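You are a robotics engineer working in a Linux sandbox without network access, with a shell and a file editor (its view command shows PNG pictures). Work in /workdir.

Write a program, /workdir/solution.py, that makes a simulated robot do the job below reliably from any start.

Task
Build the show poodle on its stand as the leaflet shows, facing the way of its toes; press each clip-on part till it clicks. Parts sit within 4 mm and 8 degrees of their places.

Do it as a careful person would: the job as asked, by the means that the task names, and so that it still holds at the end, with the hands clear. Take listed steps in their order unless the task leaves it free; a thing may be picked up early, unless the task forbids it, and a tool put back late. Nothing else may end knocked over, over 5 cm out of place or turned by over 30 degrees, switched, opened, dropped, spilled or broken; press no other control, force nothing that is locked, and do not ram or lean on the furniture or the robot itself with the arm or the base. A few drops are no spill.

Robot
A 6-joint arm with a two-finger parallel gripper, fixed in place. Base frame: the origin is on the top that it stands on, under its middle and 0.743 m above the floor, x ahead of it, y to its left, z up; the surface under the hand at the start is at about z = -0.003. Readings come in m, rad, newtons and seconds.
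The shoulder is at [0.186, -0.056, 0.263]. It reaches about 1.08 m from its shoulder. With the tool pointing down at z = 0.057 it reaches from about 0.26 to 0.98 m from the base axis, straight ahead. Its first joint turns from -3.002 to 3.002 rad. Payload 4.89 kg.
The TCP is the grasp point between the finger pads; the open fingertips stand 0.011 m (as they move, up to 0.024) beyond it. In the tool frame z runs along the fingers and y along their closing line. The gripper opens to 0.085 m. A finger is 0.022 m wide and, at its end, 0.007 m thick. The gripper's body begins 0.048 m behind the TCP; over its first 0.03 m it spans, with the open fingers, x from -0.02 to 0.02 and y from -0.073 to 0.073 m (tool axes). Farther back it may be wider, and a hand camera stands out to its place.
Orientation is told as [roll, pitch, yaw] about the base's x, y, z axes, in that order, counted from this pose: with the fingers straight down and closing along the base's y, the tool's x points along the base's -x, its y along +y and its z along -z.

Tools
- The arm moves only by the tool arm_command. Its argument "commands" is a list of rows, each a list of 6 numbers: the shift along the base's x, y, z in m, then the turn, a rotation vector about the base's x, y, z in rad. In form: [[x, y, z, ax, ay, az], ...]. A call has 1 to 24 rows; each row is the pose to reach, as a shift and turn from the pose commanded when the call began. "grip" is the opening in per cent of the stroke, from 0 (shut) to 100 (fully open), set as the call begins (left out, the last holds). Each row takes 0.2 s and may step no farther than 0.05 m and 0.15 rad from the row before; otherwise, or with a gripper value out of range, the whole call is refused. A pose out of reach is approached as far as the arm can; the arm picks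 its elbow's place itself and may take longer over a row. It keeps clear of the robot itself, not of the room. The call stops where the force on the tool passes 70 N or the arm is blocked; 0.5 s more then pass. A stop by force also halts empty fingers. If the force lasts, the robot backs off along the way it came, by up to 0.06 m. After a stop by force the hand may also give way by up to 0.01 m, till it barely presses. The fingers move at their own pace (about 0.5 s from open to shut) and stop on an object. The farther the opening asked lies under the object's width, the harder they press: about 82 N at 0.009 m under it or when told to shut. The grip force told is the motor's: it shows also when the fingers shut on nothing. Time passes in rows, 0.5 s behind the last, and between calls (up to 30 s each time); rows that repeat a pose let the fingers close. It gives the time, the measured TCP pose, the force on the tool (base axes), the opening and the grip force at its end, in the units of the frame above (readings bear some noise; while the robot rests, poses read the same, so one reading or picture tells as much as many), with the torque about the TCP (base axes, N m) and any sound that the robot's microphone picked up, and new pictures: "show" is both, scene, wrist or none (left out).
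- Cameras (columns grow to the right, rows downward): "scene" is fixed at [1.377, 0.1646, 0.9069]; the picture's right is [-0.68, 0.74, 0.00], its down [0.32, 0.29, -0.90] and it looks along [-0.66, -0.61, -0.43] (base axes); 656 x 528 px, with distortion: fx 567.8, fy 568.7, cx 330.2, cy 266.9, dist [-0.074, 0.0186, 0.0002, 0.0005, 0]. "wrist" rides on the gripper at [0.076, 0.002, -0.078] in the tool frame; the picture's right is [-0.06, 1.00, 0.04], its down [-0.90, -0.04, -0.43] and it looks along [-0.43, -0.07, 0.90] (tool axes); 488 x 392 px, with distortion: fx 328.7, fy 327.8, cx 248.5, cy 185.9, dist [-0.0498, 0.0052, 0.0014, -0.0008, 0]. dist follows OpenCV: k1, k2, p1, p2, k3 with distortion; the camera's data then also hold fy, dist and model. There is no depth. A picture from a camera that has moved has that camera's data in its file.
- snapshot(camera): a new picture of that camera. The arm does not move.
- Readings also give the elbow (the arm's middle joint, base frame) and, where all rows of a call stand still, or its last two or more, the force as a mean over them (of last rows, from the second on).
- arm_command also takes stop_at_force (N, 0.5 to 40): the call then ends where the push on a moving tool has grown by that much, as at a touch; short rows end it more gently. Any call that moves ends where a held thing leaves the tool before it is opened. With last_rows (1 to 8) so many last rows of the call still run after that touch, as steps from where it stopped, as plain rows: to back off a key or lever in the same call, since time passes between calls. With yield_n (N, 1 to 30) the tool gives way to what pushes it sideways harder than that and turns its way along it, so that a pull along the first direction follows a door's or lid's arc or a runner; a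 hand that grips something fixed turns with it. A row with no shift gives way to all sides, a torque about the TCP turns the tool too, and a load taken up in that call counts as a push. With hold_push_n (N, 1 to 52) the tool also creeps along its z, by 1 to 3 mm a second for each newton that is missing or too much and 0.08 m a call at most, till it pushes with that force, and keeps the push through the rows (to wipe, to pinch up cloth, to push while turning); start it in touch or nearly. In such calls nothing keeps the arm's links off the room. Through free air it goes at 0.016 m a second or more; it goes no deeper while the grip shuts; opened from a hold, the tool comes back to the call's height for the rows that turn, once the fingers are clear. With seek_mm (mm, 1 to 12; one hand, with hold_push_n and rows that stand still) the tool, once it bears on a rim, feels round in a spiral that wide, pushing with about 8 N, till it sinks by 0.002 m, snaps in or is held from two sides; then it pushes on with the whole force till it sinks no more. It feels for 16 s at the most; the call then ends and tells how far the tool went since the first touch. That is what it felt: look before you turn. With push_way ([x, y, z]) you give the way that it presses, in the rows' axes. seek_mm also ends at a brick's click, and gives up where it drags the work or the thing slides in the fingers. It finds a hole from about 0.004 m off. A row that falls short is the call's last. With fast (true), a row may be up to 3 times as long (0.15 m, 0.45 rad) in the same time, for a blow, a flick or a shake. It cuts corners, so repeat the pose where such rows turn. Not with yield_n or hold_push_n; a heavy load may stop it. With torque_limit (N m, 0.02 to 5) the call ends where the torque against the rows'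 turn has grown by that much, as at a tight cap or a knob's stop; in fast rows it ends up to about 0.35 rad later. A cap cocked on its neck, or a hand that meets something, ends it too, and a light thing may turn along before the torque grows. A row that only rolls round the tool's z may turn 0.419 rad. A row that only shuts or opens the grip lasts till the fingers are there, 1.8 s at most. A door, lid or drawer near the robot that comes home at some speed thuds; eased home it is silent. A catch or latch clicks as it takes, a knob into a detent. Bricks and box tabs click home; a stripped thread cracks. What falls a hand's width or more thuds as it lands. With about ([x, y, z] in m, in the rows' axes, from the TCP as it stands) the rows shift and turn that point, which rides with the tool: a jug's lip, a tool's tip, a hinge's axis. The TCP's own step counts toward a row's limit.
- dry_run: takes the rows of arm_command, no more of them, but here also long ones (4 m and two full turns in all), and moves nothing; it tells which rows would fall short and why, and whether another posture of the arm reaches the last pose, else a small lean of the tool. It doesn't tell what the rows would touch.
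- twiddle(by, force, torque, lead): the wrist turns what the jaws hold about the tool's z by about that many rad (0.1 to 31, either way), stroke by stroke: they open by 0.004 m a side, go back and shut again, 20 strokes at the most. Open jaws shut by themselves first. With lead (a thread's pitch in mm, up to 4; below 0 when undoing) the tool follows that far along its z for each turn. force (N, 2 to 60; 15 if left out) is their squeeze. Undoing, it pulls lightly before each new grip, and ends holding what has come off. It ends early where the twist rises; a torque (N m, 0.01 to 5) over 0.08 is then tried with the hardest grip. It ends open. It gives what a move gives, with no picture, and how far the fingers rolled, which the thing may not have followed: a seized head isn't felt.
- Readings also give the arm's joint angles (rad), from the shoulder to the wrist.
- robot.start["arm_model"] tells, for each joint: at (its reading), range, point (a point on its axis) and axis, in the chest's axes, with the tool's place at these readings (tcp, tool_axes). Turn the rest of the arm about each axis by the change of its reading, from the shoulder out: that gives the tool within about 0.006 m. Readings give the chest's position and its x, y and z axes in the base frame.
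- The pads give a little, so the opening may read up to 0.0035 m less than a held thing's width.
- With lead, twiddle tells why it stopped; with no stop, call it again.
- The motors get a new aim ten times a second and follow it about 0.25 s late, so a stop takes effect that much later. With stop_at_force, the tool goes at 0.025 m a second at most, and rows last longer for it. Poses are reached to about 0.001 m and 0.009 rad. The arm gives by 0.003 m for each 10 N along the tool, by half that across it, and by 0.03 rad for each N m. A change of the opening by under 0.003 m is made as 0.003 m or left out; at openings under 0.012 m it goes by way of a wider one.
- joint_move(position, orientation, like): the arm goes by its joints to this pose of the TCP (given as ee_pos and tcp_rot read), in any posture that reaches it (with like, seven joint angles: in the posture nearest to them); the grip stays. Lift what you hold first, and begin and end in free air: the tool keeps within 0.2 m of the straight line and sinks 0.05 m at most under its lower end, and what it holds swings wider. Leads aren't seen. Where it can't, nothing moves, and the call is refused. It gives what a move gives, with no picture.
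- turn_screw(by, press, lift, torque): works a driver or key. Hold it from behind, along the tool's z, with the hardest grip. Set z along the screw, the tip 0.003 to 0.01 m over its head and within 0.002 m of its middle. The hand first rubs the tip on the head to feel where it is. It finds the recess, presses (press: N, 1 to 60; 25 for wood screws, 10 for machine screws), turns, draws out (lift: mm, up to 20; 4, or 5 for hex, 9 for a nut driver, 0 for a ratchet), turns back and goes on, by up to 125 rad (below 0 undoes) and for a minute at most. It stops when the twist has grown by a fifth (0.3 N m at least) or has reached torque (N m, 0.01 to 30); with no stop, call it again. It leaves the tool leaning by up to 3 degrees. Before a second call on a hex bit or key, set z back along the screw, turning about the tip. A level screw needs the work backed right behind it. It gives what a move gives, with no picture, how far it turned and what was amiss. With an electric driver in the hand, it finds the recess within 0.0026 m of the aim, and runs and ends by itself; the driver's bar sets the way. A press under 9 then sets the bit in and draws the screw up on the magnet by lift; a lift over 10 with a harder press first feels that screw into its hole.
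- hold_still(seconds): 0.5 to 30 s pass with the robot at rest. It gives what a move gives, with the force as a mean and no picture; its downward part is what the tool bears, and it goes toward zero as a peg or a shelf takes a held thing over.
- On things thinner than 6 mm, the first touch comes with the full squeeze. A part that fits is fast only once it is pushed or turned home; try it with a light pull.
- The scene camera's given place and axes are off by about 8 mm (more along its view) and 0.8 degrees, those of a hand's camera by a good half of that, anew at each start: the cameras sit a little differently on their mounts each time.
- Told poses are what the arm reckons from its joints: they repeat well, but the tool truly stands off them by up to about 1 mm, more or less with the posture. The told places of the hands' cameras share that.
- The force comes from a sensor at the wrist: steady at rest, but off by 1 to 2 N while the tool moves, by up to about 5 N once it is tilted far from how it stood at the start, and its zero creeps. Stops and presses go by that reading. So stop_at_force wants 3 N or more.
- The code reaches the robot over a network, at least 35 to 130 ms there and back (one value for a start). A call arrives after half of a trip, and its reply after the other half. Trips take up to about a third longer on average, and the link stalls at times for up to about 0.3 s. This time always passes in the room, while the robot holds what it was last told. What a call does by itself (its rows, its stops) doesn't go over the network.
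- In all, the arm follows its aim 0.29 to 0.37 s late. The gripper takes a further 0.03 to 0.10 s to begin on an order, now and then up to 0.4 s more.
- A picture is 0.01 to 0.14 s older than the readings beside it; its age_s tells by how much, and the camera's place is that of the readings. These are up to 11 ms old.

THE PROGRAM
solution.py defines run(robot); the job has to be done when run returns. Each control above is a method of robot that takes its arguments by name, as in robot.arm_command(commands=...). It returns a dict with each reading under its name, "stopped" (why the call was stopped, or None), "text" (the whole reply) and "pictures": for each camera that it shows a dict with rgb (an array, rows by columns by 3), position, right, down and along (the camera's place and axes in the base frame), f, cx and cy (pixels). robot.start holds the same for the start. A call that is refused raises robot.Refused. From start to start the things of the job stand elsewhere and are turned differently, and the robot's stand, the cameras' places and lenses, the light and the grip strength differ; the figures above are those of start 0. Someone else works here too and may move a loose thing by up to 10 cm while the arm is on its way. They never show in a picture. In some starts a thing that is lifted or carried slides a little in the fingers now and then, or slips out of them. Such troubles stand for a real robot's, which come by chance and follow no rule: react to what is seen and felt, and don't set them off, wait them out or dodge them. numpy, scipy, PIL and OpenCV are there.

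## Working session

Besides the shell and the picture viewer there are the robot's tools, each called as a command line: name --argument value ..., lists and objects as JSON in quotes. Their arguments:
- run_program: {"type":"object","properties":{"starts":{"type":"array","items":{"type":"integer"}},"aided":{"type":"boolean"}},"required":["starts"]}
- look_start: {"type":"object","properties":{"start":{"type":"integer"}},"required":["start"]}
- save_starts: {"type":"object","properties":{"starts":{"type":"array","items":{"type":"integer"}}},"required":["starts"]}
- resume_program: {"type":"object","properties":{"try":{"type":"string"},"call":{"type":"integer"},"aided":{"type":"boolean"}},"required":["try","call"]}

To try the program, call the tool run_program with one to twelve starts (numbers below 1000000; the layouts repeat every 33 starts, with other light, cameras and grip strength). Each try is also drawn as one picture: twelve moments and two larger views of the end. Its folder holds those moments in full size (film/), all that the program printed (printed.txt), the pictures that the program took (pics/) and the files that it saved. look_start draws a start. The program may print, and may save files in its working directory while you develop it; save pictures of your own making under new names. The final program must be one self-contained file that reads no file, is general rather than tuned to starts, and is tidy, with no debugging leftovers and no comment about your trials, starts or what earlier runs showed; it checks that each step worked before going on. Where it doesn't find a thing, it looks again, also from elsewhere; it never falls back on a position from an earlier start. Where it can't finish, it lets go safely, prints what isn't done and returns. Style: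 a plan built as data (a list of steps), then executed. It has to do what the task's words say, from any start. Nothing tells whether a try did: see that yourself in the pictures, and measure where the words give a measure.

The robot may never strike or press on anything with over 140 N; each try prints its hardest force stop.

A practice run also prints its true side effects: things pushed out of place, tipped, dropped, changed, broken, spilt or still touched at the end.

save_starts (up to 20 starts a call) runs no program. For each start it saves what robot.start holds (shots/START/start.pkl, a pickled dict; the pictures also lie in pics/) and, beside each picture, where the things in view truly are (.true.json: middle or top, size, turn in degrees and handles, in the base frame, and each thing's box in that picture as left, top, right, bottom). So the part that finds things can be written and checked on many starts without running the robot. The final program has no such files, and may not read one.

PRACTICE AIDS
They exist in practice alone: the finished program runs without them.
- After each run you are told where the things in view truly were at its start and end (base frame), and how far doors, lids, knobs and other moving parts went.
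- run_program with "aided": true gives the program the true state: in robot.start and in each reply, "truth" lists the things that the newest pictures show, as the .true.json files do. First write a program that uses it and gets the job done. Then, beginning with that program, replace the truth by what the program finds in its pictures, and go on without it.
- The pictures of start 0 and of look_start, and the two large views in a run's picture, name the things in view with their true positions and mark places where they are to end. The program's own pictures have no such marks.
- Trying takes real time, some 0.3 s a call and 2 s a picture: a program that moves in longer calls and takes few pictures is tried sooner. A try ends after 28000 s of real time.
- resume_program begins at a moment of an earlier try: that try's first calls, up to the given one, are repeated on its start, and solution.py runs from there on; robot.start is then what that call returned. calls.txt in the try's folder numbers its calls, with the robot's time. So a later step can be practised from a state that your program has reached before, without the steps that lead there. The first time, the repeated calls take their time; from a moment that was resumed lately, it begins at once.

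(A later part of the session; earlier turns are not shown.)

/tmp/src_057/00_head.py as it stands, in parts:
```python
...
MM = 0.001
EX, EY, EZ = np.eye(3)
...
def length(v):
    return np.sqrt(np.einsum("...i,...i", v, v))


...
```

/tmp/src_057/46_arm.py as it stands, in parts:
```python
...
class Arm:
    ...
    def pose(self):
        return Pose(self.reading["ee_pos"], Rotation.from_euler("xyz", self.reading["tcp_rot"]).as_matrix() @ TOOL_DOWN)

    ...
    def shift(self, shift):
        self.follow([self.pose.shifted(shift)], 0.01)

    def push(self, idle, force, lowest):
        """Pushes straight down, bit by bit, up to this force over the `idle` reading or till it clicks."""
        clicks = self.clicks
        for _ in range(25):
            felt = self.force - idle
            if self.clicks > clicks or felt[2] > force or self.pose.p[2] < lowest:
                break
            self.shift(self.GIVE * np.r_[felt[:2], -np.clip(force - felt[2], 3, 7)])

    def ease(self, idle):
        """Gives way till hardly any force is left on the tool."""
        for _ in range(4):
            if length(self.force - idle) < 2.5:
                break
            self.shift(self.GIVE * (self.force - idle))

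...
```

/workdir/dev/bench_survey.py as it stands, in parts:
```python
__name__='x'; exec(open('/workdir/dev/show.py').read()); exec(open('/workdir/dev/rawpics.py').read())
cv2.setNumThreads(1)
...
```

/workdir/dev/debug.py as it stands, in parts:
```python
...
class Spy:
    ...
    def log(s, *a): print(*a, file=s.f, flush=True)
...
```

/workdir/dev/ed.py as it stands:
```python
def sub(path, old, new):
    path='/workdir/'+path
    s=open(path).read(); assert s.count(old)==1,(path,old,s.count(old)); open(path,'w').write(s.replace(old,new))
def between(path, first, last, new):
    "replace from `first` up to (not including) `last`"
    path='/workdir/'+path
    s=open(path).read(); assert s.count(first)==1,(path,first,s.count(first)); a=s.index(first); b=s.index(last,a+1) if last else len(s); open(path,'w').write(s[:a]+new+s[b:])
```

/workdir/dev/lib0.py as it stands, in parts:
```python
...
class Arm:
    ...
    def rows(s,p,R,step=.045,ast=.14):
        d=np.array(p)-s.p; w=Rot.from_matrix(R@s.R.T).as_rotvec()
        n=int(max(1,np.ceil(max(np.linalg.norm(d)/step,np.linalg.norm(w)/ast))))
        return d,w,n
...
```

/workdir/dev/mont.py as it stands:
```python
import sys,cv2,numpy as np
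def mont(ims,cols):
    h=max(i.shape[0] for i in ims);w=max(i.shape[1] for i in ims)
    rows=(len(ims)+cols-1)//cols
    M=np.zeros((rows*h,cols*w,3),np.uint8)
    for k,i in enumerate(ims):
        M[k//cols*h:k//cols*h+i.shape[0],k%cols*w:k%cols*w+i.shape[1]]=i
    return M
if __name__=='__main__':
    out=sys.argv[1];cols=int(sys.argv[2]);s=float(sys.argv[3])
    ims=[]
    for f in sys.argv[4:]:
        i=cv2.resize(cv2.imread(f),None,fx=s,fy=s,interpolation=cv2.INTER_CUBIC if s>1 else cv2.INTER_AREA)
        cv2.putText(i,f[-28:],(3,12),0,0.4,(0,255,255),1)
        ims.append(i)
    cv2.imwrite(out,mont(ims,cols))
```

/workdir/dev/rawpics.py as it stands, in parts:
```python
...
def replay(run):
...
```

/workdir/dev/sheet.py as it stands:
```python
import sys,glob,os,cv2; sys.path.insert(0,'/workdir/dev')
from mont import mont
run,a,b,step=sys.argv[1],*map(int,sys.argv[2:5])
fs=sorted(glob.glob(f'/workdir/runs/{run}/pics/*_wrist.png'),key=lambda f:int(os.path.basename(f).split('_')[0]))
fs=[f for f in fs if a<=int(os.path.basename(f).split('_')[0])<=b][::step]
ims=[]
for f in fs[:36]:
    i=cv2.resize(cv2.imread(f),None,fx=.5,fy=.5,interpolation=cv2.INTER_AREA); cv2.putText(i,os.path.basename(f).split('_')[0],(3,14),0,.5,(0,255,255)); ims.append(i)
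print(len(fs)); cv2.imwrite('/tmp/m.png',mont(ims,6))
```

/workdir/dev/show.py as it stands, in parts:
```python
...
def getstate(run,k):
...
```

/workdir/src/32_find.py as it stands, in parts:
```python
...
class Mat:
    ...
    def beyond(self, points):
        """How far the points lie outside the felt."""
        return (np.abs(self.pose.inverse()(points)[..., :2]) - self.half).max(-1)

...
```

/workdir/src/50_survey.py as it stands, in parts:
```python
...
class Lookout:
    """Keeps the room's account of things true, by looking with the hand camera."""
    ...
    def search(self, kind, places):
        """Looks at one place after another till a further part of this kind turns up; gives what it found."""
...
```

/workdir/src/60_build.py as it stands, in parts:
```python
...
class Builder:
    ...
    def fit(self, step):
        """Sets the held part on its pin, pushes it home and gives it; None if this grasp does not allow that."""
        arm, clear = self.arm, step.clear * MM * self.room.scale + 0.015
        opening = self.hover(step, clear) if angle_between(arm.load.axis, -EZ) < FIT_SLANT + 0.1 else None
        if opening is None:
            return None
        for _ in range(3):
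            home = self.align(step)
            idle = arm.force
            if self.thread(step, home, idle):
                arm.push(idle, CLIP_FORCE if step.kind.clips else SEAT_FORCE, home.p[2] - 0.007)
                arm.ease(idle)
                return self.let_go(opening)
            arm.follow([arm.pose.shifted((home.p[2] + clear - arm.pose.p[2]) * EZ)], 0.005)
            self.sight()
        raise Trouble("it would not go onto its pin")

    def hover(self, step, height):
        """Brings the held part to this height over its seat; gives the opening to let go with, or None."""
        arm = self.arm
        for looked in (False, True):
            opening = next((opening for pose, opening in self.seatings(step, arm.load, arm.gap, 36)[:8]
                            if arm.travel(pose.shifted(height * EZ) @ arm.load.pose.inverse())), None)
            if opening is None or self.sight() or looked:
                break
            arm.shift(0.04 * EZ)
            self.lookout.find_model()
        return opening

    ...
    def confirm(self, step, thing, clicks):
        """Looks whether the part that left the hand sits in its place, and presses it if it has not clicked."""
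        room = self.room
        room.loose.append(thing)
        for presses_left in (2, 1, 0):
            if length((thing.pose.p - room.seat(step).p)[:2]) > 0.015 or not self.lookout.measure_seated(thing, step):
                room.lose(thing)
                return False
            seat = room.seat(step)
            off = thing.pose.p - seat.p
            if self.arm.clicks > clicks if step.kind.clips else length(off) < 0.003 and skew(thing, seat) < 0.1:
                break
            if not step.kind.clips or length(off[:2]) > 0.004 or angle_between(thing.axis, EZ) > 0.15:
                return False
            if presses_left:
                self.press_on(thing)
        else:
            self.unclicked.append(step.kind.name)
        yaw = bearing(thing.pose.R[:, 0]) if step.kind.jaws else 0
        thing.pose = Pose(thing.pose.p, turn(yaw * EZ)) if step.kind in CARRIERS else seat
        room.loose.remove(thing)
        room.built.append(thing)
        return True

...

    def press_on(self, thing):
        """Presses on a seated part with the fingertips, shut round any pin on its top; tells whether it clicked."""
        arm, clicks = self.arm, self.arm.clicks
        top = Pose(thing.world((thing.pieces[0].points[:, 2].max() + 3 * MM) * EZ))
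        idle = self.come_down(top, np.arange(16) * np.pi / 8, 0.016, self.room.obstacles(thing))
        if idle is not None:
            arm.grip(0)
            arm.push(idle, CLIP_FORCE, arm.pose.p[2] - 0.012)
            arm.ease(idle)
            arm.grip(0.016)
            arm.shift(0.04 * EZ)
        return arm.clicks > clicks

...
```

```bash
cd /workdir && python3 - <<'E'
import re
for r in ('058','060'):
    L=[l.split() for l in open(f'/workdir/runs/{r}_start3054/calls.txt')]
    s=''.join({'snapshot':'P','dry_run':'d','arm_command':'a'}[l[3]] for l in L); T=[float(l[1]) for l in L]
    for k,m in enumerate(re.finditer(r'a{8,}',s)):
        if r=='058' or k in (10,11,12,16): print(r,k,m.start()+1,' '.join('%.1f'%(T[i]-T[i-1]) for i in range(m.start(),m.end())))
E
awk '/^STEP 12/,/^STEP 13/' runs/060_start3054/trace.txt | grep -A22 thread | cut -c1-170
```

```text
058 0 76 1.3 1.2 1.2 2.2 4.0 1.2 1.2 1.2 1.6 2.0
058 1 117 1.3 2.2 3.8 1.2 1.2 1.2 1.2 1.6 2.0
058 2 157 1.3 1.2 1.3 2.4 3.8 1.2 1.2 1.2 1.6 2.0
058 3 195 1.4 1.2 2.2 3.8 1.2 1.2 1.2 1.2 1.6 2.0
058 4 264 1.4 1.2 1.3 2.4 2.0 1.2 1.2 1.2 1.2 1.4 1.6 2.0
058 5 350 1.3 2.2 2.0 1.2 1.2 1.2 1.2 1.2 1.4 1.2 1.6 2.0
058 6 419 1.3 1.2 1.2 2.2 2.0 1.2 1.1 1.2 1.2 1.2 1.6 2.1
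058 7 514 1.4 1.2 1.2 2.2 2.0 1.2 1.3 1.2 1.2 1.2 1.6 2.0
058 8 556 2.3 1.2 2.2 1.2 1.2 1.2 1.2 1.2 1.2 1.2 1.6 2.0
058 9 607 1.3 2.4 4.4 1.2 1.2 1.2 1.2 1.2 1.2 1.6 2.0
058 10 637 2.4 1.2 1.2 1.2 1.8 1.6 1.6 1.4
058 11 652 1.3 1.2 1.2 2.1 1.5 1.6 3.4 1.2 1.2 1.2 1.2 1.2 1.2 1.6 2.0
058 12 700 1.4 1.2 1.2 2.4 1.8 1.2 1.2 1.1 1.2 1.2 1.2 1.2 1.6 2.0
058 13 745 1.4 1.2 2.4 1.2 1.7 1.6 1.2 1.2 1.2 1.2 1.2 1.2 1.2 1.2 1.4 1.2 1.6 2.0
058 14 819 1.6 1.2 2.4 1.2 1.8 1.2 1.2 1.2 1.2 1.2 1.6 2.0
058 15 912 1.7 1.2 1.2 2.4 1.2 1.8 1.1 1.2 1.2 1.6 2.0
058 16 954 1.7 2.4 1.2 1.2 1.2 1.2 1.3 1.1 1.7 2.0
058 17 998 1.8 2.2 1.4 1.2 1.2 1.1 1.3 1.2 1.1 1.2 1.3 1.2 1.2 1.3 1.6 2.0
058 18 1048 1.5 1.2 1.2 2.4 1.2 1.2 1.2 1.2 1.6 2.0
060 10 663 1.4 1.2 1.2 2.9 3.4 1.2 1.2 1.2 1.2 1.6 2.0
060 11 729 1.9 1.2 1.3 2.1 1.8 1.3 1.2 1.2 1.2 1.2 1.6 2.0
060 12 775 1.4 1.2 1.2 2.2 1.8 1.2 1.2 1.2 1.2 1.4 1.2 1.2 1.2 1.4 1.2 1.6 2.0
060 16 1014 2.0 1.2 1.2 2.4 1.4 1.2 1.2 1.2 1.2 1.2 1.6 2.0
 thread
  #778 t1364 7 [ 0.4 -0.1 -8.7] {'stop_at_force': 6} -> [ 568.8 -377.5  259.6] F [0.3, -0.4, 1.2] gap 45.5/86 
  #779 t1366 5 [ 0.  0. -9.] {'stop_at_force': 12} -> [ 569.  -377.5  254. ] F [-0.3, 0.4, 9.1] gap 45.5/86 
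  #780 t1367 2 [-0.1  0.1  3.7]  -> [ 568.8 -377.1  253.9] F [0.6, 0.1, 0.4] gap 45.5/86 
  #781 t1368 2 [ 0.   0.  -2.7]  -> [ 568.9 -377.2  253.9] F [-0.4, 0.8, 6.8] gap 45.5/86 
  #782 t1369 2 [-0.1  0.1 -2.7]  -> [ 569.1 -377.6  253.9] F [-0.8, 0.7, 10.6] gap 45.5/87 
  #783 t1370 2 [-0.2  0.1 -2.7]  -> [ 569.1 -377.8  253.5] F [-0.1, 1.2, 15.7] gap 45.5/87 
  #784 t1372 2 [-0.1  0.2 -2.7]  -> [ 569.1 -377.8  253.2] F [-1.9, 0.7, 20.0] gap 45.5/87 
  #785 t1373 2 [-0.4  0.1 -2.7]  -> [ 569.  -378.   252.8] F [0.2, 1.7, 25.8] gap 45.5/87 
  #786 t1374 2 [-0.   0.3 -2.7]  -> [ 569.  -377.8  252.3] F [-1.2, 1.6, 30.4] gap 45.5/87 
  #787 t1376 2 [-0.3  0.2 -2.7]  -> [ 568.8 -377.3  247.9] F [-1.6, 1.5, 27.0] gap 45.5/87 {'heard': 'snap'}
  #788 t1377 3 [-0.3  0.2 10.5]  -> [ 568.2 -376.5  247.8] F [1.6, -2.2, 5.9] gap 45.5/86 
  #789 t1378 2 [ 0.2 -0.3  2.5]  -> [ 567.7 -376.7  248. ] F [1.3, -1.5, 0.2] gap 45.5/85 
 let_go
  #790 t1380 3 [0. 0. 0.] {'grip': 65.9} -> [ 567.7 -376.7  248. ] F [0.5, 0.1, -0.1] gap 56.0/0 
  #791 t1382 6 [ 0.3 -0.  48. ]  -> [ 567.3 -376.4  295.9] F [0.3, -0.1, -0.4] gap 56.0/0 
  #793 t1384 4 [ 5.6  7.6 34.3]  -> [ 572.8 -368.7  329.6] F [0.5, 0.7, -0.5] gap 56.0/0 
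  #794 t1385 3 [0. 0. 0.] {'grip': 100.0} -> [ 572.9 -368.7  330.7] F [0.4, 0.3, -0.4] gap 85.1/0 
  #795 pic look
  #797 t1390 16 [ 66.2 -23.  -23.3]  -> [ 639.6 -391.9  306.3] F [-1.4, -0.7, 0.1] gap 85.1/0 
  #798 pic look
 model d [-0.6  0.7 -0. ] yaw -0.10 agree 0.84 True err [ 0.1 -0.6  2.3] truetilt 0
 seated head d [-0.5 -0.  -0.4] rot [-0.5  0.3 -0.4] err [ 1.2 -1.9  0.3] truetilt 0 
```

```bash
cd /workdir && cat > solution.py <<'E'
def run(robot):
    print({k: v for k, v in robot.start.items() if k in ("t", "ee_pos", "contact_force", "finger_gap", "grasp_force", "stopped", "heard") or "stop" in k})
E
```

```text
(no output)
```

resume_program --try "058_start3054" --call 641

```text
start 3054: the program ran to its end; ended at 1118 s after 0 calls; force stops 0; side effects: poodle mane is still touched; picture: runs/061_start3054/film.png
truly, at the start (base frame, m): poodle stand middle [0.545, -0.323, 0.032], turned -68.0 degrees; ankle cuff middle [0.704, -0.617, 0.014], turned 105.0 degrees; ankle cuff middle [0.681, -0.575, 0.014], turned 93.0 degrees; ankle cuff middle [0.675, -0.525, 0.014], turned -125.0 degrees; ankle cuff middle [0.634, -0.45, 0.014], turned 5.0 degrees; poodle body middle [0.784, -0.472, 0.054], turned -160.0 degrees; poodle neck middle [0.48, -0.118, 0.021], turned -169.0 degrees; mane ring middle [0.666, 0.087, 0.006], turned 125.0 degrees; model collar middle [0.508, 0.047, 0.005], turned -152.0 degrees; foreleg middle [0.618, -0.559, 0.01], turned -164.0 degrees; foreleg middle [0.643, -0.642, 0.01], turned -8.0 degrees; hind leg middle [0.553, -0.6, 0.011], turned -146.0 degrees; hind leg middle [0.601, -0.509, 0.014], turned 60.0 degrees; poodle head middle [0.516, -0.051, 0.025], turned 140.0 degrees; poodle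 ear middle [0.666, -0.076, 0.012], turned 122.0 degrees; poodle ear middle [0.439, -0.012, 0.012], turned 168.0 degrees
truly, at the end (base frame, m): poodle stand middle [0.544, -0.323, 0.032], turned -68.0 degrees; ankle cuff middle [0.549, -0.381, 0.038], turned 114.0 degrees; ankle cuff middle [0.582, -0.367, 0.038], turned 158.0 degrees; ankle cuff middle [0.507, -0.279, 0.038], turned 18.0 degrees; ankle cuff middle [0.54, -0.265, 0.038], turned -45.0 degrees; poodle body middle [0.545, -0.324, 0.172], turned -68.0 degrees; poodle neck middle [0.566, -0.377, 0.193], turned 138.0 degrees; mane ring middle [0.666, 0.088, 0.006], turned 125.0 degrees; model collar middle [0.508, 0.047, 0.005], turned -152.0 degrees; foreleg middle [0.582, -0.367, 0.089], turned 38.0 degrees; foreleg middle [0.549, -0.381, 0.089], turned -54.0 degrees; hind leg middle [0.507, -0.279, 0.089], turned 75.0 degrees; hind leg middle [0.54, -0.265, 0.089], turned -11.0 degrees; poodle head middle [0.516, -0.051, 0.025], turned 140.0 degrees; poodle ear middle [0.668, -0.075, 0.011], turned 50.0 degrees; poodle ear middle [0.442, -0.009, 0.011], turned 48.0 degrees
{'stopped': None, 't': 1117.6, 'ee_pos': [0.6687, 0.0879, 0.018], 'contact_force': [-0.8, -0.8, 2.4], 'finger_gap': 0.0483, 'grasp_force': 5.9}
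```

```bash
cd /workdir && python3 - <<'E'
import pickle
pics,f=pickle.load(open('/workdir/runs/060_start3054/log.pkl','rb'))
print({k for p in pics for k in p['reading']})
E
grep -l "force stop\|passes 70\|force on the tool" runs/0*/trace.txt | head; grep -h -o "'stopped': '[^']*'" runs/0[2-6]*/trace.txt | sed 's/[0-9]\+/N/g' | sort | uniq -c | sort -rn | head; cat /tmp/o1 /tmp/o2; python3 dev/sheet.py 058_start3054 620 1078 1 >/dev/null; ls runs/058_start3054/pics/*wrist.png | wc -l
```

```text
{'grasp_force', 'chest position', 'torque', 'elbow', "joints allow a turn about the tool's z of", 'finger_gap', 'contact_force', 'stopped', 't', 'joint angles', 'mean force', 'ee_pos', 'truth', 'text', 'tcp_rot', 'chest axes', 'arm_model'}
runs/008_start0/trace.txt
runs/017_start0/trace.txt
runs/018_start1/trace.txt
runs/018_start2/trace.txt
runs/018_start7/trace.txt
runs/019_start28/trace.txt
runs/021_start3/trace.txt
runs/035_start995/trace.txt
    793 'stopped': 'row N:force'
     55 'stopped': 'stopped in row N: the held thing left the tool; the commanded pose is now the measured one'
     19 'stopped': 'row Nforce'
      6 'stopped': 'stopped in row N: it sank and bears again, or is held from two sides; the commanded pose is now the measured one'
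      3 'stopped': 'stopped in row N: the force on the tool passed its limit at N N (the readings are from after the stop); the commanded pose is now the measured one'
      1 'stopped': 'stopped in row N: the arm was blocked (upper arm on something outside); the commanded pose is now the measured one'
14 coll in16 4>6; hind out8 -8s>-8s; fore out9 -19s>-21s; fore out8 -28>none; ankl in11 7>7; ankl in4 7>7; body in0 8>8
16 mane in11 8>8; tail in10 -17a>-14a; fore out12 -7>-7; hind in0 -4>-4; ankl in1 7>7; body in9 8>8; fore in1 -13>-13
18 topk out9 8>8; tail in12 7>7; hind out1 -5>-5; ear in4 -8>-8; ankl in2 7>7; mane out0 8>8; body in10 7>7
19 pomp in15 7>7; mane out2 8>8; ear out1 -7>-8; hind out3 -5>-5; fore in1 -4>-4; coll in3 5>7; body in8 5>5; hind in0 -2>-3
20 ankl in10 7>8; ankl in13 8>8; fore in6 -12>-12; ankl out14 -9a>-9a; tail out7 -4>-5; hind in1 -7>-7; topk out1 8>8; body in1 6>6
21 ear out9 -3>-3; neck in14 8>8; ankl in0 4>6; ankl in11 6>6; coll in15 4>7; pomp in1 5>6; hind in7 -7>-7; body out7 5>5
22 topk out6 8>8; ear out6 -11a>-15a; fore in6 -11a>-11a; neck in4 8>8; hind in13 8>8; body in1 8>8; ankl in1 7>7; ear in1 -8>-8
23 topk out6 8>8; pomp in14 8>8; hind out9 -11>-11; ankl out7 7>7; neck in1 8>8; fore in5 -8>-8; ear in9 -7>-7; hind in8 -7>-7; mane out0 8>8
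24 tail in6 -12>-11; ankl in12 8>8; hind in16 -1>-1; neck in7 7>7; mane in1 4>4; fore out7 -11>-11; body in1 8>8
25 tail in14 -7>-7; hind out9 -9s>-9s; ankl in13 -8>-8; mane in1 6>6; neck out4 8>8; fore in1 -11>-11; fore in1 -4>-3; topk out1 7>6; body out9 5>5
26 ankl in16 8>8; coll in13 6>8; mane in7 7>7; topk in6 8>8; fore out1 -2>-2; hind in1 -8>-8; body in11 7>7
27 tail out16 -8>-9a; ankl in6 7>7; ear out12 -7>-10a; fore in2 -13>-11; ankl in13 7>7; topk in3 7>8; ear in7 7>7; body in1 7>7; hind in1 -2>-2
28 ankl in7 7>8; coll in4 7>7; hind in15 -6>-6; body in2 7>7; fore in1 -2>-2; neck in1 8>8; fore in1 -6>-6; mane in0 6>6; ankl in1 7>7; tail out3 -12a>-14a
29 ear in2 -6>-5; topk out8 8>8; fore out12 -8>-10; ankl in9 6>7; fore in1 -5>-5; hind in1 -2>-2; body in6 8>8; tail in1 -12>-10
30 mane in6 6>7; pomp in3 6>6; ankl in3 7>7; ankl out12 3>3; hind in12 8>8; body in2 8>8
31 hind out0 -8>-8; fore in3 -11>-8; neck in5 8>8; body in1 8>8; mane in1 3>3; ear out1 -2>-3
32 ankl in16 8>8; mane in12 8>8; fore in2 -6>-6; coll out3 8>8
215
```

resume_program --try "058_start3054" --call 770

```text
start 3054: the program ran to its end; ended at 1319 s after 0 calls; force stops 0; side effects: none; picture: runs/062_start3054/film.png
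truly, at the start (base frame, m): poodle stand middle [0.545, -0.323, 0.032], turned -68.0 degrees; ankle cuff middle [0.704, -0.617, 0.014], turned 105.0 degrees; ankle cuff middle [0.681, -0.575, 0.014], turned 93.0 degrees; ankle cuff middle [0.675, -0.525, 0.014], turned -125.0 degrees; ankle cuff middle [0.634, -0.45, 0.014], turned 5.0 degrees; poodle body middle [0.784, -0.472, 0.054], turned -160.0 degrees; poodle neck middle [0.48, -0.118, 0.021], turned -169.0 degrees; mane ring middle [0.666, 0.087, 0.006], turned 125.0 degrees; model collar middle [0.508, 0.047, 0.005], turned -152.0 degrees; foreleg middle [0.618, -0.559, 0.01], turned -164.0 degrees; foreleg middle [0.643, -0.642, 0.01], turned -8.0 degrees; hind leg middle [0.553, -0.6, 0.011], turned -146.0 degrees; hind leg middle [0.601, -0.509, 0.014], turned 60.0 degrees; poodle head middle [0.516, -0.051, 0.025], turned 140.0 degrees; poodle ear middle [0.666, -0.076, 0.012], turned 122.0 degrees; poodle ear middle [0.439, -0.012, 0.012], turned 168.0 degrees
truly, at the end (base frame, m): poodle stand middle [0.544, -0.323, 0.032], turned -68.0 degrees; ankle cuff middle [0.549, -0.381, 0.038], turned 114.0 degrees; ankle cuff middle [0.582, -0.367, 0.038], turned 158.0 degrees; ankle cuff middle [0.507, -0.279, 0.038], turned 18.0 degrees; ankle cuff middle [0.54, -0.265, 0.038], turned -45.0 degrees; poodle body middle [0.545, -0.325, 0.172], turned -68.0 degrees; poodle neck middle [0.567, -0.377, 0.193], turned 134.0 degrees; mane ring middle [0.567, -0.378, 0.183], turned 44.0 degrees; model collar middle [0.566, -0.377, 0.199], turned 164.0 degrees; foreleg middle [0.582, -0.367, 0.089], turned 38.0 degrees; foreleg middle [0.549, -0.381, 0.089], turned -54.0 degrees; hind leg middle [0.507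, -0.279, 0.089], turned 75.0 degrees; hind leg middle [0.54, -0.265, 0.089], turned -11.0 degrees; poodle head middle [0.573, -0.392, 0.24], turned -68.0 degrees; poodle ear middle [0.668, -0.075, 0.011], turned 50.0 degrees; poodle ear middle [0.442, -0.009, 0.011], turned 48.0 degrees
{'stopped': None, 't': 1319.3, 'ee_pos': [0.5112, -0.3699, 0.3073], 'contact_force': [2.5, 2.0, -0.1], 'finger_gap': 0.0851, 'grasp_force': 0.0}
```

```bash
cd /workdir && grep -B5 -A3 "passed its limit" runs/0[2-6]*/trace.txt | cut -c6-260; python3 - <<'E'
import pickle
pics,f=pickle.load(open('/workdir/runs/035_start995/log.pkl','rb'))
print([(p['n'],k,v) for p in pics for k,v in p['reading'].items() if 'stops' in k][:3], pics[-1]['reading']['text'])
E
```

```text
021_start3/trace.txt-  #980 t1496 7 [  0.6   0.6 -22.4] {'stop_at_force': 5} -> [ 447.2 -167.2   40.5] F [0.0, -2.0, -1.7] gap 20.0/24 
021_start3/trace.txt-  #981 t1497 7 [-0.5  0.2 -5.3] {'stop_at_force': 3} -> [ 447.1 -167.    38.3] F [0.0, -2.4, -1.3] gap 19.6/24 {'stopped': 'row 5:force'}
021_start3/trace.txt- let_go
021_start3/trace.txt-  #982 t1499 3 [0. 0. 0.] {'grip': 40.6} -> [ 447.1 -167.    38.3] F [0.1, -2.3, -1.7] gap 34.7/0 
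021_start3/trace.txt-  #983 t1501 6 [ 0.2 44.1 19. ]  -> [ 447.  -122.6   57.6] F [0.4, -1.9, -1.7] gap 34.7/0 
021_start3/trace.txt:  #985 t1502 17 [  8.3 -44.6  37.9] {'grip': 100.0} -> [ 483.8 -180.7   56.1] F [54.4, -34.0, -16.6] gap 83.9/0 {'stopped': 'stopped in row 3: the force on the tool passed its limit at 271 N (the readings are from after the stop); the
021_start3/trace.txt: TROUBLE the arm was stopped on its way (stopped in row 3: the force on the tool passed its limit at 271 N (the readings are from after the stop); the commanded pose is now the measured one)
021_start3/trace.txt:  #987 t1505 17 [-28.5  13.5  39.4] {'grip': 100.0} -> [ 512.1 -243.    45.5] F [3.2, -14.0, -9.5] gap 83.3/0 {'stopped': 'stopped in row 4: the force on the tool passed its limit at 92 N (the readings are from after the stop); the co
021_start3/trace.txt: TROUBLE the arm was stopped on its way (stopped in row 4: the force on the tool passed its limit at 92 N (the readings are from after the stop); the commanded pose is now the measured one)
021_start3/trace.txt-  #988 pic look
021_start3/trace.txt-  #989 pic look
021_start3/trace.txt- measure ear [ 446.9 -189.3   25.1] moved [0. 0. 0.] tilt 0 err [14.9 42.7 10.1] truetilt 85 GONE

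035_start995/trace.txt-  #726 t1177 2 [-0.1  0.2 -2.7]  -> [ 472.2 -335.2  260.9] F [0.3, 1.6, 18.3] gap 46.7/50 
035_start995/trace.txt-  #727 t1178 2 [-0.1  0.2 -2.7]  -> [ 472.2 -335.2  260.6] F [-0.1, 2.5, 22.6] gap 46.7/50 
035_start995/trace.txt-  #728 t1180 2 [-0.1  0.3 -2.7]  -> [ 472.4 -335.2  260. ] F [-0.7, 3.6, 26.8] gap 46.7/50 
035_start995/trace.txt-  #729 t1181 2 [-0.2  0.5 -2.7]  -> [ 472.5 -335.   259.6] F [-1.1, 1.1, 31.8] gap 46.7/51 
035_start995/trace.txt-  #730 t1182 2 [-0.3  0.1 -2.7]  -> [ 472.3 -335.3  259.1] F [-0.4, 3.5, 37.7] gap 46.7/51 
035_start995/trace.txt:  #731 t1183 2 [-0.2  0.5 -2.7]  -> [ 472.1 -335.   255. ] F [0.1, 0.2, 1.0] gap 46.7/50 {'stopped': 'stopped in row 2: the force on the tool passed its limit at 70 N (the readings are from after the stop); the commanded pose is now
035_start995/trace.txt- let_go
035_start995/trace.txt-  #732 t1185 3 [0. 0. 0.] {'grip': 67.5} -> [ 472.1 -335.   255. ] F [0.5, -0.1, 0.0] gap 58.0/0 {'stops so far': '1, the hardest at 70 N'}
035_start995/trace.txt-  #733 t1187 6 [ 0.5 -0.5 48. ]  -> [ 472.5 -335.3  302.5] F [0.4, 0.4, -0.5] gap 58.0/0 {'stops so far': '1, the hardest at 70 N'}
[(737, 'stops so far', '1, the hardest at 70 N'), (740, 'stops so far', '1, the hardest at 70 N'), (743, 'stops so far', '1, the hardest at 70 N')] t: 1935.8
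ee_pos: [0.4733, -0.0851, 0.0573]
tcp_rot: [0.007, 1.173, 0.787]
contact_force: [1.5, 0.3, 0.5]
torque: [0.11, 0.06, -0.12]
finger_gap: 0.0124
grasp_force: 41.1
joint angles: [-0.11, 0.775, 0.0, 1.808, 1.6, 2.37, -0.449]
elbow: [0.3561, -0.0252, 0.5672]
joints allow a turn about the tool's z of: [3.491, -2.618]
chest position: [0.0001, -0.0001, 0.2629]
chest axes: [[1.0, 0.0, 0.0], [0.0, 1.0, 0.0], [0.0, 0.0, 1.0]]
stops so far: 1, the hardest at 70 N
```

resume_program --try "058_start3054" --call 1011

```text
start 3054: the program ran to its end; ended at 1809 s after 0 calls; force stops 1, the hardest at 99 N; side effects: poodle tail is still touched; picture: runs/063_start3054/film.png
truly, at the start (base frame, m): poodle stand middle [0.545, -0.323, 0.032], turned -68.0 degrees; ankle cuff middle [0.704, -0.617, 0.014], turned 105.0 degrees; ankle cuff middle [0.681, -0.575, 0.014], turned 93.0 degrees; ankle cuff middle [0.675, -0.525, 0.014], turned -125.0 degrees; ankle cuff middle [0.634, -0.45, 0.014], turned 5.0 degrees; poodle body middle [0.784, -0.472, 0.054], turned -160.0 degrees; poodle neck middle [0.48, -0.118, 0.021], turned -169.0 degrees; mane ring middle [0.666, 0.087, 0.006], turned 125.0 degrees; model collar middle [0.508, 0.047, 0.005], turned -152.0 degrees; foreleg middle [0.618, -0.559, 0.01], turned -164.0 degrees; foreleg middle [0.643, -0.642, 0.01], turned -8.0 degrees; hind leg middle [0.553, -0.6, 0.011], turned -146.0 degrees; hind leg middle [0.601, -0.509, 0.014], turned 60.0 degrees; poodle head middle [0.516, -0.051, 0.025], turned 140.0 degrees; poodle ear middle [0.666, -0.076, 0.012], turned 122.0 degrees; poodle ear middle [0.439, -0.012, 0.012], turned 168.0 degrees
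truly, at the end (base frame, m): poodle stand middle [0.544, -0.323, 0.032], turned -68.0 degrees; ankle cuff middle [0.549, -0.381, 0.038], turned 114.0 degrees; ankle cuff middle [0.582, -0.367, 0.038], turned 158.0 degrees; ankle cuff middle [0.507, -0.279, 0.038], turned 18.0 degrees; ankle cuff middle [0.54, -0.265, 0.038], turned -45.0 degrees; poodle body middle [0.545, -0.324, 0.172], turned -68.0 degrees; mane ring middle [0.567, -0.377, 0.183], turned 44.0 degrees; model collar middle [0.566, -0.376, 0.199], turned 164.0 degrees; foreleg middle [0.582, -0.367, 0.089], turned 38.0 degrees; foreleg middle [0.549, -0.381, 0.089], turned -54.0 degrees; hind leg middle [0.507, -0.279, 0.089], turned 75.0 degrees; hind leg middle [0.54, -0.265, 0.089], turned -11.0 degrees; poodle head middle [0.572, -0.392, 0.24], turned -68.0 degrees; poodle ear middle [0.6, -0.363, 0.237], turned 97.0 degrees; topknot middle [0.566, -0.377, 0.268], turned 51.0 degrees; poodle tail middle [0.52, -0.26, 0.195], turned -73.0 degrees
{'stopped': 'stopped in row 2: the force on the tool passed its limit at 99 N (the readings are from after the stop); the commanded pose is now the measured one', 't': 1809.3, 'ee_pos': [0.526, -0.2612, 0.2079], 'contact_force': [-0.6, -0.9, 1.1], 'finger_gap': 0.0133, 'grasp_force': 77.2, 'heard': 'snap', 'stops so far': '1, the hardest at 99 N', 'stopped in row 2': 'the force on the tool passed its limit at 99 N (the readings are from after the stop); the commanded pose is now the measured one'}
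```

```bash
cd /workdir && awk '/^STEP 16/,/^STEP 17/' runs/060_start3054/trace.txt | grep -A10 thread | cut -c1-170; sed -n 996,1016p runs/058_start3054/calls.txt | tr '\n' ';'
```

```text
 thread
  #1017 t1852 8 [-0.6  0.7 -9. ] {'stop_at_force': 6} -> [ 524.2 -261.4  216.6] F [-0.7, -0.5, -0.2] gap 13.3/75 
  #1018 t1853 3 [ 0.   0.  -5.3] {'stop_at_force': 12} -> [ 524.  -261.3  210.5] F [0.1, -0.4, 0.1] gap 13.3/75 
  #1019 t1854 2 [ 0.  -0.1 -2.7]  -> [ 524.  -261.6  209.8] F [0.2, 0.5, 3.5] gap 13.3/75 
  #1020 t1855 2 [ 0.   0.  -2.7]  -> [ 524.1 -261.6  209.7] F [-1.5, 1.8, 10.2] gap 13.3/74 
  #1021 t1857 2 [-0.2  0.2 -2.7]  -> [ 524.  -261.5  209.5] F [-0.1, 1.1, 14.8] gap 13.3/75 
  #1022 t1858 2 [-0.   0.1 -2.7]  -> [ 524.1 -261.2  208.6] F [-1.4, 2.1, 20.7] gap 13.3/74 {'heard': 'snap'}
  #1023 t1859 2 [-0.2  0.3  8. ]  -> [ 523.2 -260.6  208.8] F [1.2, -1.1, 0.7] gap 13.3/75 
 let_go
  #1024 t1861 3 [0. 0. 0.] {'grip': 27.7} -> [ 523.1 -260.4  208.6] F [-0.2, -0.6, 0.1] gap 24.1/0 
  #1025 t1863 6 [10.2 -1.  46.9]  -> [ 534.  -261.6  255.1] F [0.1, -0.5, -0.4] gap 24.1/0 
996 1790.5 s arm_command;997 1790.6 s snapshot;998 1792.4 s arm_command;999 1794.6 s arm_command;1000 1796.0 s arm_command;1001 1797.2 s arm_command;1002 1798.4 s arm_command;1003 1799.5 s arm_command;1004 1800.8 s arm_command;1005 1802.0 s arm_command;1006 1803.1 s arm_command;1007 1804.3 s arm_command;1008 1805.6 s arm_command;1009 1806.8 s arm_command;1010 1808.0 s arm_command;1011 1809.3 s arm_command;1012 1810.9 s arm_command;1013 1812.9 s arm_command;1014 1813.3 s dry_run;1015 1814.9 s arm_command;1016 1816.7 s arm_command;
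```

```bash
cd /workdir && cat > /tmp/p.py <<'E'
import re,glob,collections,numpy as np,sys
D=collections.defaultdict(list)
for f in sorted(glob.glob('/workdir/runs/0*/trace.txt')):
    run=f.split('/')[-2]
    if run<sys.argv[1]: continue
    kind=None; rows=None; home=None
    for l in open(f):
        if l.startswith('STEP'): kind=l.split()[2]
        if l.startswith(' home'): home=float(l.strip()[:-1].split()[-1])
        if l.startswith(' thread'): rows=[]
        m=re.search(r'#(\d+) t\d+ \d+ \[(.*?)\].*-> \[(.*?)\] F \[(.*?)\]',l)
        if m and rows is not None:
            rows.append((int(m[1]),float(m[3].split()[2])-home,[float(x) for x in m[4].split(',')]))
            if 'snap' in l and len(rows)>1:
                D[kind].append((rows[-2][2][2],rows[-2][1],rows[-2][1]-rows[-1][1],np.hypot(*rows[-2][2][:2]),run,rows[-1][0])); rows=None
        if l.startswith(' let_go'): rows=None
for k,v in D.items():
    a=np.array([x[:4] for x in v]); print(k,len(v),'F before',np.percentile(a[:,0],[5,50,90,100]).round(),'height',np.percentile(a[:,1],[5,50,90,100]).round(1),'jump',np.percentile(a[:,2],[5,50,90,100]).round(1))
    print('    ',[(round(x[0]),round(x[2],1),round(x[3]),x[4],x[5]) for x in sorted(v,key=lambda x:-x[0]*x[2])[:4]])
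E
python3 /tmp/p.py 025
```

```text
head 69 F before [ 5. 19. 38. 45.] height [-4.4  3.1  4.   4.7] jump [2.  4.1 4.5 5.4]
     [(34, 5.4, 1, '031_start26', 830), (44, 4.0, 3, '057_start3047', 866), (35, 4.9, 3, '057_start3042', 759), (45, 3.8, 3, '031_start27', 878)]
hind 134 F before [ 3. 15. 38. 46.] height [-0.3  0.3  1.1  3.6] jump [0.6 1.  1.3 2.4]
     [(33, 1.6, 5, '031_start26', 308), (39, 1.3, 4, '057_start3046', 351), (41, 1.2, 5, '029_start17', 337), (44, 1.0, 5, '029_start23', 385)]
foreleg 140 F before [ 2. 10. 34. 47.] height [-1.   0.1  0.9  4.5] jump [0.6 1.  1.2 3. ]
     [(44, 2.2, 1, '029_start15', 422), (27, 3.0, 1, '029_start14', 631), (41, 1.2, 4, '054_start3032', 527), (43, 1.1, 4, '057_start3046', 427)]
ear 134 F before [ 1.  6. 16. 38.] height [-3.  -0.8  1.6  3.1] jump [0.4 1.2 2.  2.9]
     [(38, 1.3, 1, '054_start3032', 878), (29, 1.1, 4, '029_start17', 753), (26, 1.2, 1, '029_start18', 934), (22, 1.3, 4, '054_start3032', 799)]
topknot 66 F before [ 1.  9. 34. 45.] height [ 0.2  1.3  2.1 12.4] jump [ 0.6  1.   1.5 11.6]
     [(41, 1.2, 1, '051_start3017', 1059), (38, 0.9, 2, '054_start3030', 1033), (28, 1.2, 2, '054_start3035', 1005), (45, 0.7, 2, '054_start3031', 958)]
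tail 66 F before [ 3. 13. 35. 44.] height [-0.5  0.7  1.8  3.4] jump [0.7 0.9 1.2 1.8]
     [(34, 1.4, 4, '031_start25', 1232), (31, 1.5, 2, '029_start16', 1203), (40, 1.1, 3, '029_start23', 1202), (31, 1.3, 3, '031_start3', 1301)]
pompom 64 F before [ 0.  6. 20. 40.] height [1.1 1.9 3.  8.6] jump [0.7 1.  1.5 7.4]
     [(27, 1.1, 3, '035_start991', 1202), (26, 1.0, 2, '057_start3036', 1109), (28, 0.9, 2, '035_start999', 1038), (40, 0.6, 5, '035_start1020', 1068)]
```

```bash
cd /workdir && cat > solution.py <<'E'
import numpy as np
def run(robot):
    r=robot.start; idle=np.array([-0.6,-0.9,0.5]); G=np.array([.15,.15,.38])*1e-3
    def show(r): print(np.round(np.array(r['ee_pos'])*1e3,1),r['tcp_rot'],r['contact_force'],r['torque'],r.get('heard'),str(r['stopped'])[18:70])
    show(r)
    for _ in range(16):
        felt=np.array(r['contact_force'])-idle
        if r.get('heard') or felt[2]>61: break
        d=G*np.r_[felt[:2],-np.clip(61-felt[2],3,7)]
        r=robot.arm_command(commands=[[*map(float,d),0,0,0]]*2); show(r)
E
```

```text
(no output)
```

resume_program --try "058_start3054" --call 1000

```text
start 3054: the program ran to its end; ended at 1808 s after 10 calls; force stops 1, the hardest at 100 N; side effects: poodle tail is still touched; picture: runs/064_start3054/film.png
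truly, at the start (base frame, m): poodle stand middle [0.545, -0.323, 0.032], turned -68.0 degrees; ankle cuff middle [0.704, -0.617, 0.014], turned 105.0 degrees; ankle cuff middle [0.681, -0.575, 0.014], turned 93.0 degrees; ankle cuff middle [0.675, -0.525, 0.014], turned -125.0 degrees; ankle cuff middle [0.634, -0.45, 0.014], turned 5.0 degrees; poodle body middle [0.784, -0.472, 0.054], turned -160.0 degrees; poodle neck middle [0.48, -0.118, 0.021], turned -169.0 degrees; mane ring middle [0.666, 0.087, 0.006], turned 125.0 degrees; model collar middle [0.508, 0.047, 0.005], turned -152.0 degrees; foreleg middle [0.618, -0.559, 0.01], turned -164.0 degrees; foreleg middle [0.643, -0.642, 0.01], turned -8.0 degrees; hind leg middle [0.553, -0.6, 0.011], turned -146.0 degrees; hind leg middle [0.601, -0.509, 0.014], turned 60.0 degrees; poodle head middle [0.516, -0.051, 0.025], turned 140.0 degrees; poodle ear middle [0.666, -0.076, 0.012], turned 122.0 degrees; poodle ear middle [0.439, -0.012, 0.012], turned 168.0 degrees
truly, at the end (base frame, m): poodle stand middle [0.545, -0.323, 0.032], turned -68.0 degrees; ankle cuff middle [0.549, -0.381, 0.038], turned 114.0 degrees; ankle cuff middle [0.582, -0.367, 0.038], turned 158.0 degrees; ankle cuff middle [0.507, -0.279, 0.038], turned 18.0 degrees; ankle cuff middle [0.54, -0.265, 0.038], turned -45.0 degrees; poodle body middle [0.545, -0.324, 0.172], turned -68.0 degrees; mane ring middle [0.567, -0.377, 0.183], turned 44.0 degrees; model collar middle [0.566, -0.377, 0.199], turned 164.0 degrees; foreleg middle [0.582, -0.367, 0.089], turned 38.0 degrees; foreleg middle [0.549, -0.381, 0.089], turned -54.0 degrees; hind leg middle [0.507, -0.279, 0.089], turned 75.0 degrees; hind leg middle [0.54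, -0.265, 0.089], turned -11.0 degrees; poodle head middle [0.573, -0.392, 0.24], turned -68.0 degrees; poodle ear middle [0.6, -0.363, 0.237], turned 97.0 degrees; topknot middle [0.566, -0.377, 0.268], turned 51.0 degrees; poodle tail middle [0.52, -0.26, 0.195], turned -73.0 degrees
[ 527.  -261.9  211.9] [-0.007, -0.365, 3.014] [-1.3, 0.1, 2.4] [-0.05, -0.12, -0.06] None 
[ 527.2 -261.9  211.9] [-0.007, -0.367, 3.014] [-3.1, 1.3, 11.2] [0.05, -0.06, -0.08] None 
[ 527.1 -261.9  211.9] [-0.005, -0.365, 3.014] [-1.8, 0.6, 15.8] [0.03, -0.04, -0.07] None 
[ 527.1 -261.9  211.8] [-0.007, -0.365, 3.014] [-3.4, 1.6, 23.7] [0.09, -0.03, -0.08] None 
[ 527.1 -261.9  211.7] [-0.005, -0.365, 3.014] [-2.5, 1.4, 31.0] [0.07, 0.02, -0.06] None 
[ 527.1 -261.9  211.6] [-0.005, -0.365, 3.014] [-3.4, 2.0, 36.1] [0.1, 0.05, -0.08] None 
[ 527.1 -261.9  211.5] [-0.005, -0.365, 3.014] [-5.4, 3.1, 43.9] [0.15, 0.09, -0.08] None 
[ 527.1 -261.8  211.4] [-0.004, -0.363, 3.013] [-3.8, 2.1, 48.5] [0.17, 0.08, -0.09] None 
[ 526.7 -261.7  211.1] [-0.004, -0.361, 3.012] [-2.9, 1.7, 55.8] [0.18, 0.04, -0.08] None 
[ 526.7 -261.6  210.8] [0.0, -0.361, 3.013] [-5.2, 0.2, 60.8] [0.12, 0.1, -0.07] None 
[ 526.3 -261.3  207.8] [0.002, -0.356, 3.011] [-0.8, -0.3, 1.7] [-0.05, -0.17, -0.08] snap the force on the tool passed its limit at 100 N (the
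```

```bash
cd /workdir && cat > /tmp/e.py <<'E'
exec(open('/workdir/dev/ed.py').read())
between('src/46_arm.py','    def push(self, idle, force, lowest):','    def ease(self, idle):','''    def push(self, idle, force, home):
        """Pushes down to the height `home`, bit by bit, up to this force over the `idle` reading or till it clicks."""
        clicks = self.clicks
        for _ in range(25):
            felt, above = self.force - idle, self.pose.p[2] - home
            limit = min(force, 69 - 1.6 * above / MM)  # a part that gives way high up strikes its seat
            if self.clicks > clicks or felt[2] > limit or above < -0.007:
                break
            self.shift(self.GIVE * np.r_[felt[:2], -np.clip(limit - felt[2], 3, 7)])

''')
sub('src/60_build.py','SEAT_FORCE, home.p[2] - 0.007)','SEAT_FORCE, home.p[2])')
sub('src/60_build.py','self.press_on(thing)','self.press_on(thing, max(off[2], 0))')
sub('src/60_build.py','''    def press_on(self, thing):
        """Presses on a seated part with the fingertips, shut round any pin on its top; tells whether it clicked."""
        arm, clicks = self.arm, self.arm.clicks
''','''    def press_on(self, thing, above):
        """Presses on a part that stands so far above its seat, with the fingertips shut round any pin on its top."""
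        arm = self.arm
''')
sub('src/60_build.py','arm.pose.p[2] - 0.012)','arm.pose.p[2] - 0.005 - above)')
sub('src/60_build.py','''            arm.shift(0.04 * EZ)
        return arm.clicks > clicks
''','''            arm.shift(0.04 * EZ)
''')
E
cat dev/ed.py; python3 /tmp/e.py; grep -n "def push" -A14 src/46_arm.py
cat > /tmp/d.py <<'E'
PART=int(__import__('sys').argv[1])
exec(open('/tmp/h.py').read()); exec(open('/workdir/dev/rawpics.py').read()); cv2.setNumThreads(1)
R=pickle.load(open('/tmp/R.pkl','rb')); Lookout.find_any=lambda s,k:[]
for lay in sorted(R)[PART::2]:
    try:
        b,V,get=replay(R[lay]); o=getstate(R[lay],0).room
    except Exception as e: print(lay,R[lay],'ERR',repr(e)[:80],flush=True); continue
    far=[(t.kind.name,round(min([length(t.centre-u.centre) for u in b.room.loose if u.kind is t.kind]+[1])*1e3)) for t in o.loose]
    print(lay,R[lay],len(b.room.loose),'pegs',len(b.room.pegs),len(o.pegs),[f for f in far if f[1]>2],[round(np.abs(m.beyond(u.pose(np.c_[u.half*[(1,1),(1,-1),(-1,1),(-1,-1)],np.zeros(4)]))+.004).max()*1e3,1) for m,u in zip(b.room.mats,o.mats)],flush=True)
E
export OMP_NUM_THREADS=1; python3 /tmp/d.py 0 > /tmp/o1 2>&1 & python3 /tmp/d.py 1 > /tmp/o2 2>&1; wait; sort -n /tmp/o1 /tmp/o2
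```

```text
def sub(path, old, new):
    path='/workdir/'+path
    s=open(path).read(); assert s.count(old)==1,(path,old,s.count(old)); open(path,'w').write(s.replace(old,new))
def between(path, first, last, new):
    "replace from `first` up to (not including) `last`"
    path='/workdir/'+path
    s=open(path).read(); assert s.count(first)==1,(path,first,s.count(first)); a=s.index(first); b=s.index(last,a+1) if last else len(s); open(path,'w').write(s[:a]+new+s[b:])
106:    def push(self, idle, force, home):
107-        """Pushes down to the height `home`, bit by bit, up to this force over the `idle` reading or till it clicks."""
108-        clicks = self.clicks
109-        for _ in range(25):
110-            felt, above = self.force - idle, self.pose.p[2] - home
111-            limit = min(force, 69 - 1.6 * above / MM)  # a part that gives way high up strikes its seat
112-            if self.clicks > clicks or felt[2] > limit or above < -0.007:
113-                break
114-            self.shift(self.GIVE * np.r_[felt[:2], -np.clip(limit - felt[2], 3, 7)])
115-
116-    def ease(self, idle):
117-        """Gives way till hardly any force is left on the tool."""
118-        for _ in range(4):
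119-            if length(self.force - idle) < 2.5:
120-                break
Still running in the background as job /tmp/bash_jobs.1000/77af2f7fd121 (pid 20948).
```

```bash
cat /tmp/bash_jobs.1000/77af2f7fd121/rc; cat /tmp/bash_jobs.1000/77af2f7fd121/stdout | tail -50; echo; tail -40 /tmp/o1; tail -40 /tmp/o2; ps aux | grep python | head
```

```text
def sub(path, old, new):
    path='/workdir/'+path
    s=open(path).read(); assert s.count(old)==1,(path,old,s.count(old)); open(path,'w').write(s.replace(old,new))
def between(path, first, last, new):
    "replace from `first` up to (not including) `last`"
    path='/workdir/'+path
    s=open(path).read(); assert s.count(first)==1,(path,first,s.count(first)); a=s.index(first); b=s.index(last,a+1) if last else len(s); open(path,'w').write(s[:a]+new+s[b:])
106:    def push(self, idle, force, home):
107-        """Pushes down to the height `home`, bit by bit, up to this force over the `idle` reading or till it clicks."""
108-        clicks = self.clicks
109-        for _ in range(25):
110-            felt, above = self.force - idle, self.pose.p[2] - home
111-            limit = min(force, 69 - 1.6 * above / MM)  # a part that gives way high up strikes its seat
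112-            if self.clicks > clicks or felt[2] > limit or above < -0.007:
113-                break
114-            self.shift(self.GIVE * np.r_[felt[:2], -np.clip(limit - felt[2], 3, 7)])
115-
116-    def ease(self, idle):
117-        """Gives way till hardly any force is left on the tool."""
118-        for _ in range(4):
119-            if length(self.force - idle) < 2.5:
120-                break

0 057_start3036 18 pegs 20 20 [] [np.float64(0.4), np.float64(0.1)]
2 057_start3038 18 pegs 21 21 [] [np.float64(0.5), np.float64(0.1)]
4 057_start3040 18 pegs 25 25 [] [np.float64(0.2), np.float64(0.8)]
6 057_start3042 18 pegs 22 22 [] [np.float64(1.3), np.float64(0.7)]
8 057_start3044 18 pegs 18 18 [] [np.float64(1.0), np.float64(0.8)]
10 057_start3046 18 pegs 23 23 [] [np.float64(0.4), np.float64(0.4)]
12 029_start12 18 pegs 20 21 [('tail', 11)] [np.float64(0.7), np.float64(0.4)]
15 029_start15 18 pegs 20 20 [] [np.float64(0.5), np.float64(0.1)]
17 051_start3020 18 pegs 20 20 [] [np.float64(1.4), np.float64(0.7)]
1 057_start3037 18 pegs 24 24 [] [np.float64(0.5), np.float64(0.6)]
3 057_start3039 18 pegs 19 19 [] [np.float64(0.7), np.float64(0.4)]
5 057_start3041 17 pegs 29 28 [('hind leg', 232)] [np.float64(0.1), np.float64(0.3)]
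7 057_start3043 18 pegs 27 27 [] [np.float64(0.1), np.float64(0.6)]
9 057_start3045 17 pegs 20 19 [('hind leg', 109)] [np.float64(0.6), np.float64(0.0)]
11 057_start3047 18 pegs 19 19 [('ear', 215)] [np.float64(0.8), np.float64(0.1)]
14 060_start3050 18 pegs 22 22 [] [np.float64(1.4), np.float64(0.0)]
16 029_start16 18 pegs 21 22 [] [np.float64(1.0), np.float64(0.3)]
agent    21098  0.0  0.0   4320  2696 ?        S    17:04   0:00 grep pythoncat: /tmp/bash_jobs.1000/77af2f7fd121/rc: No such file or directory
```

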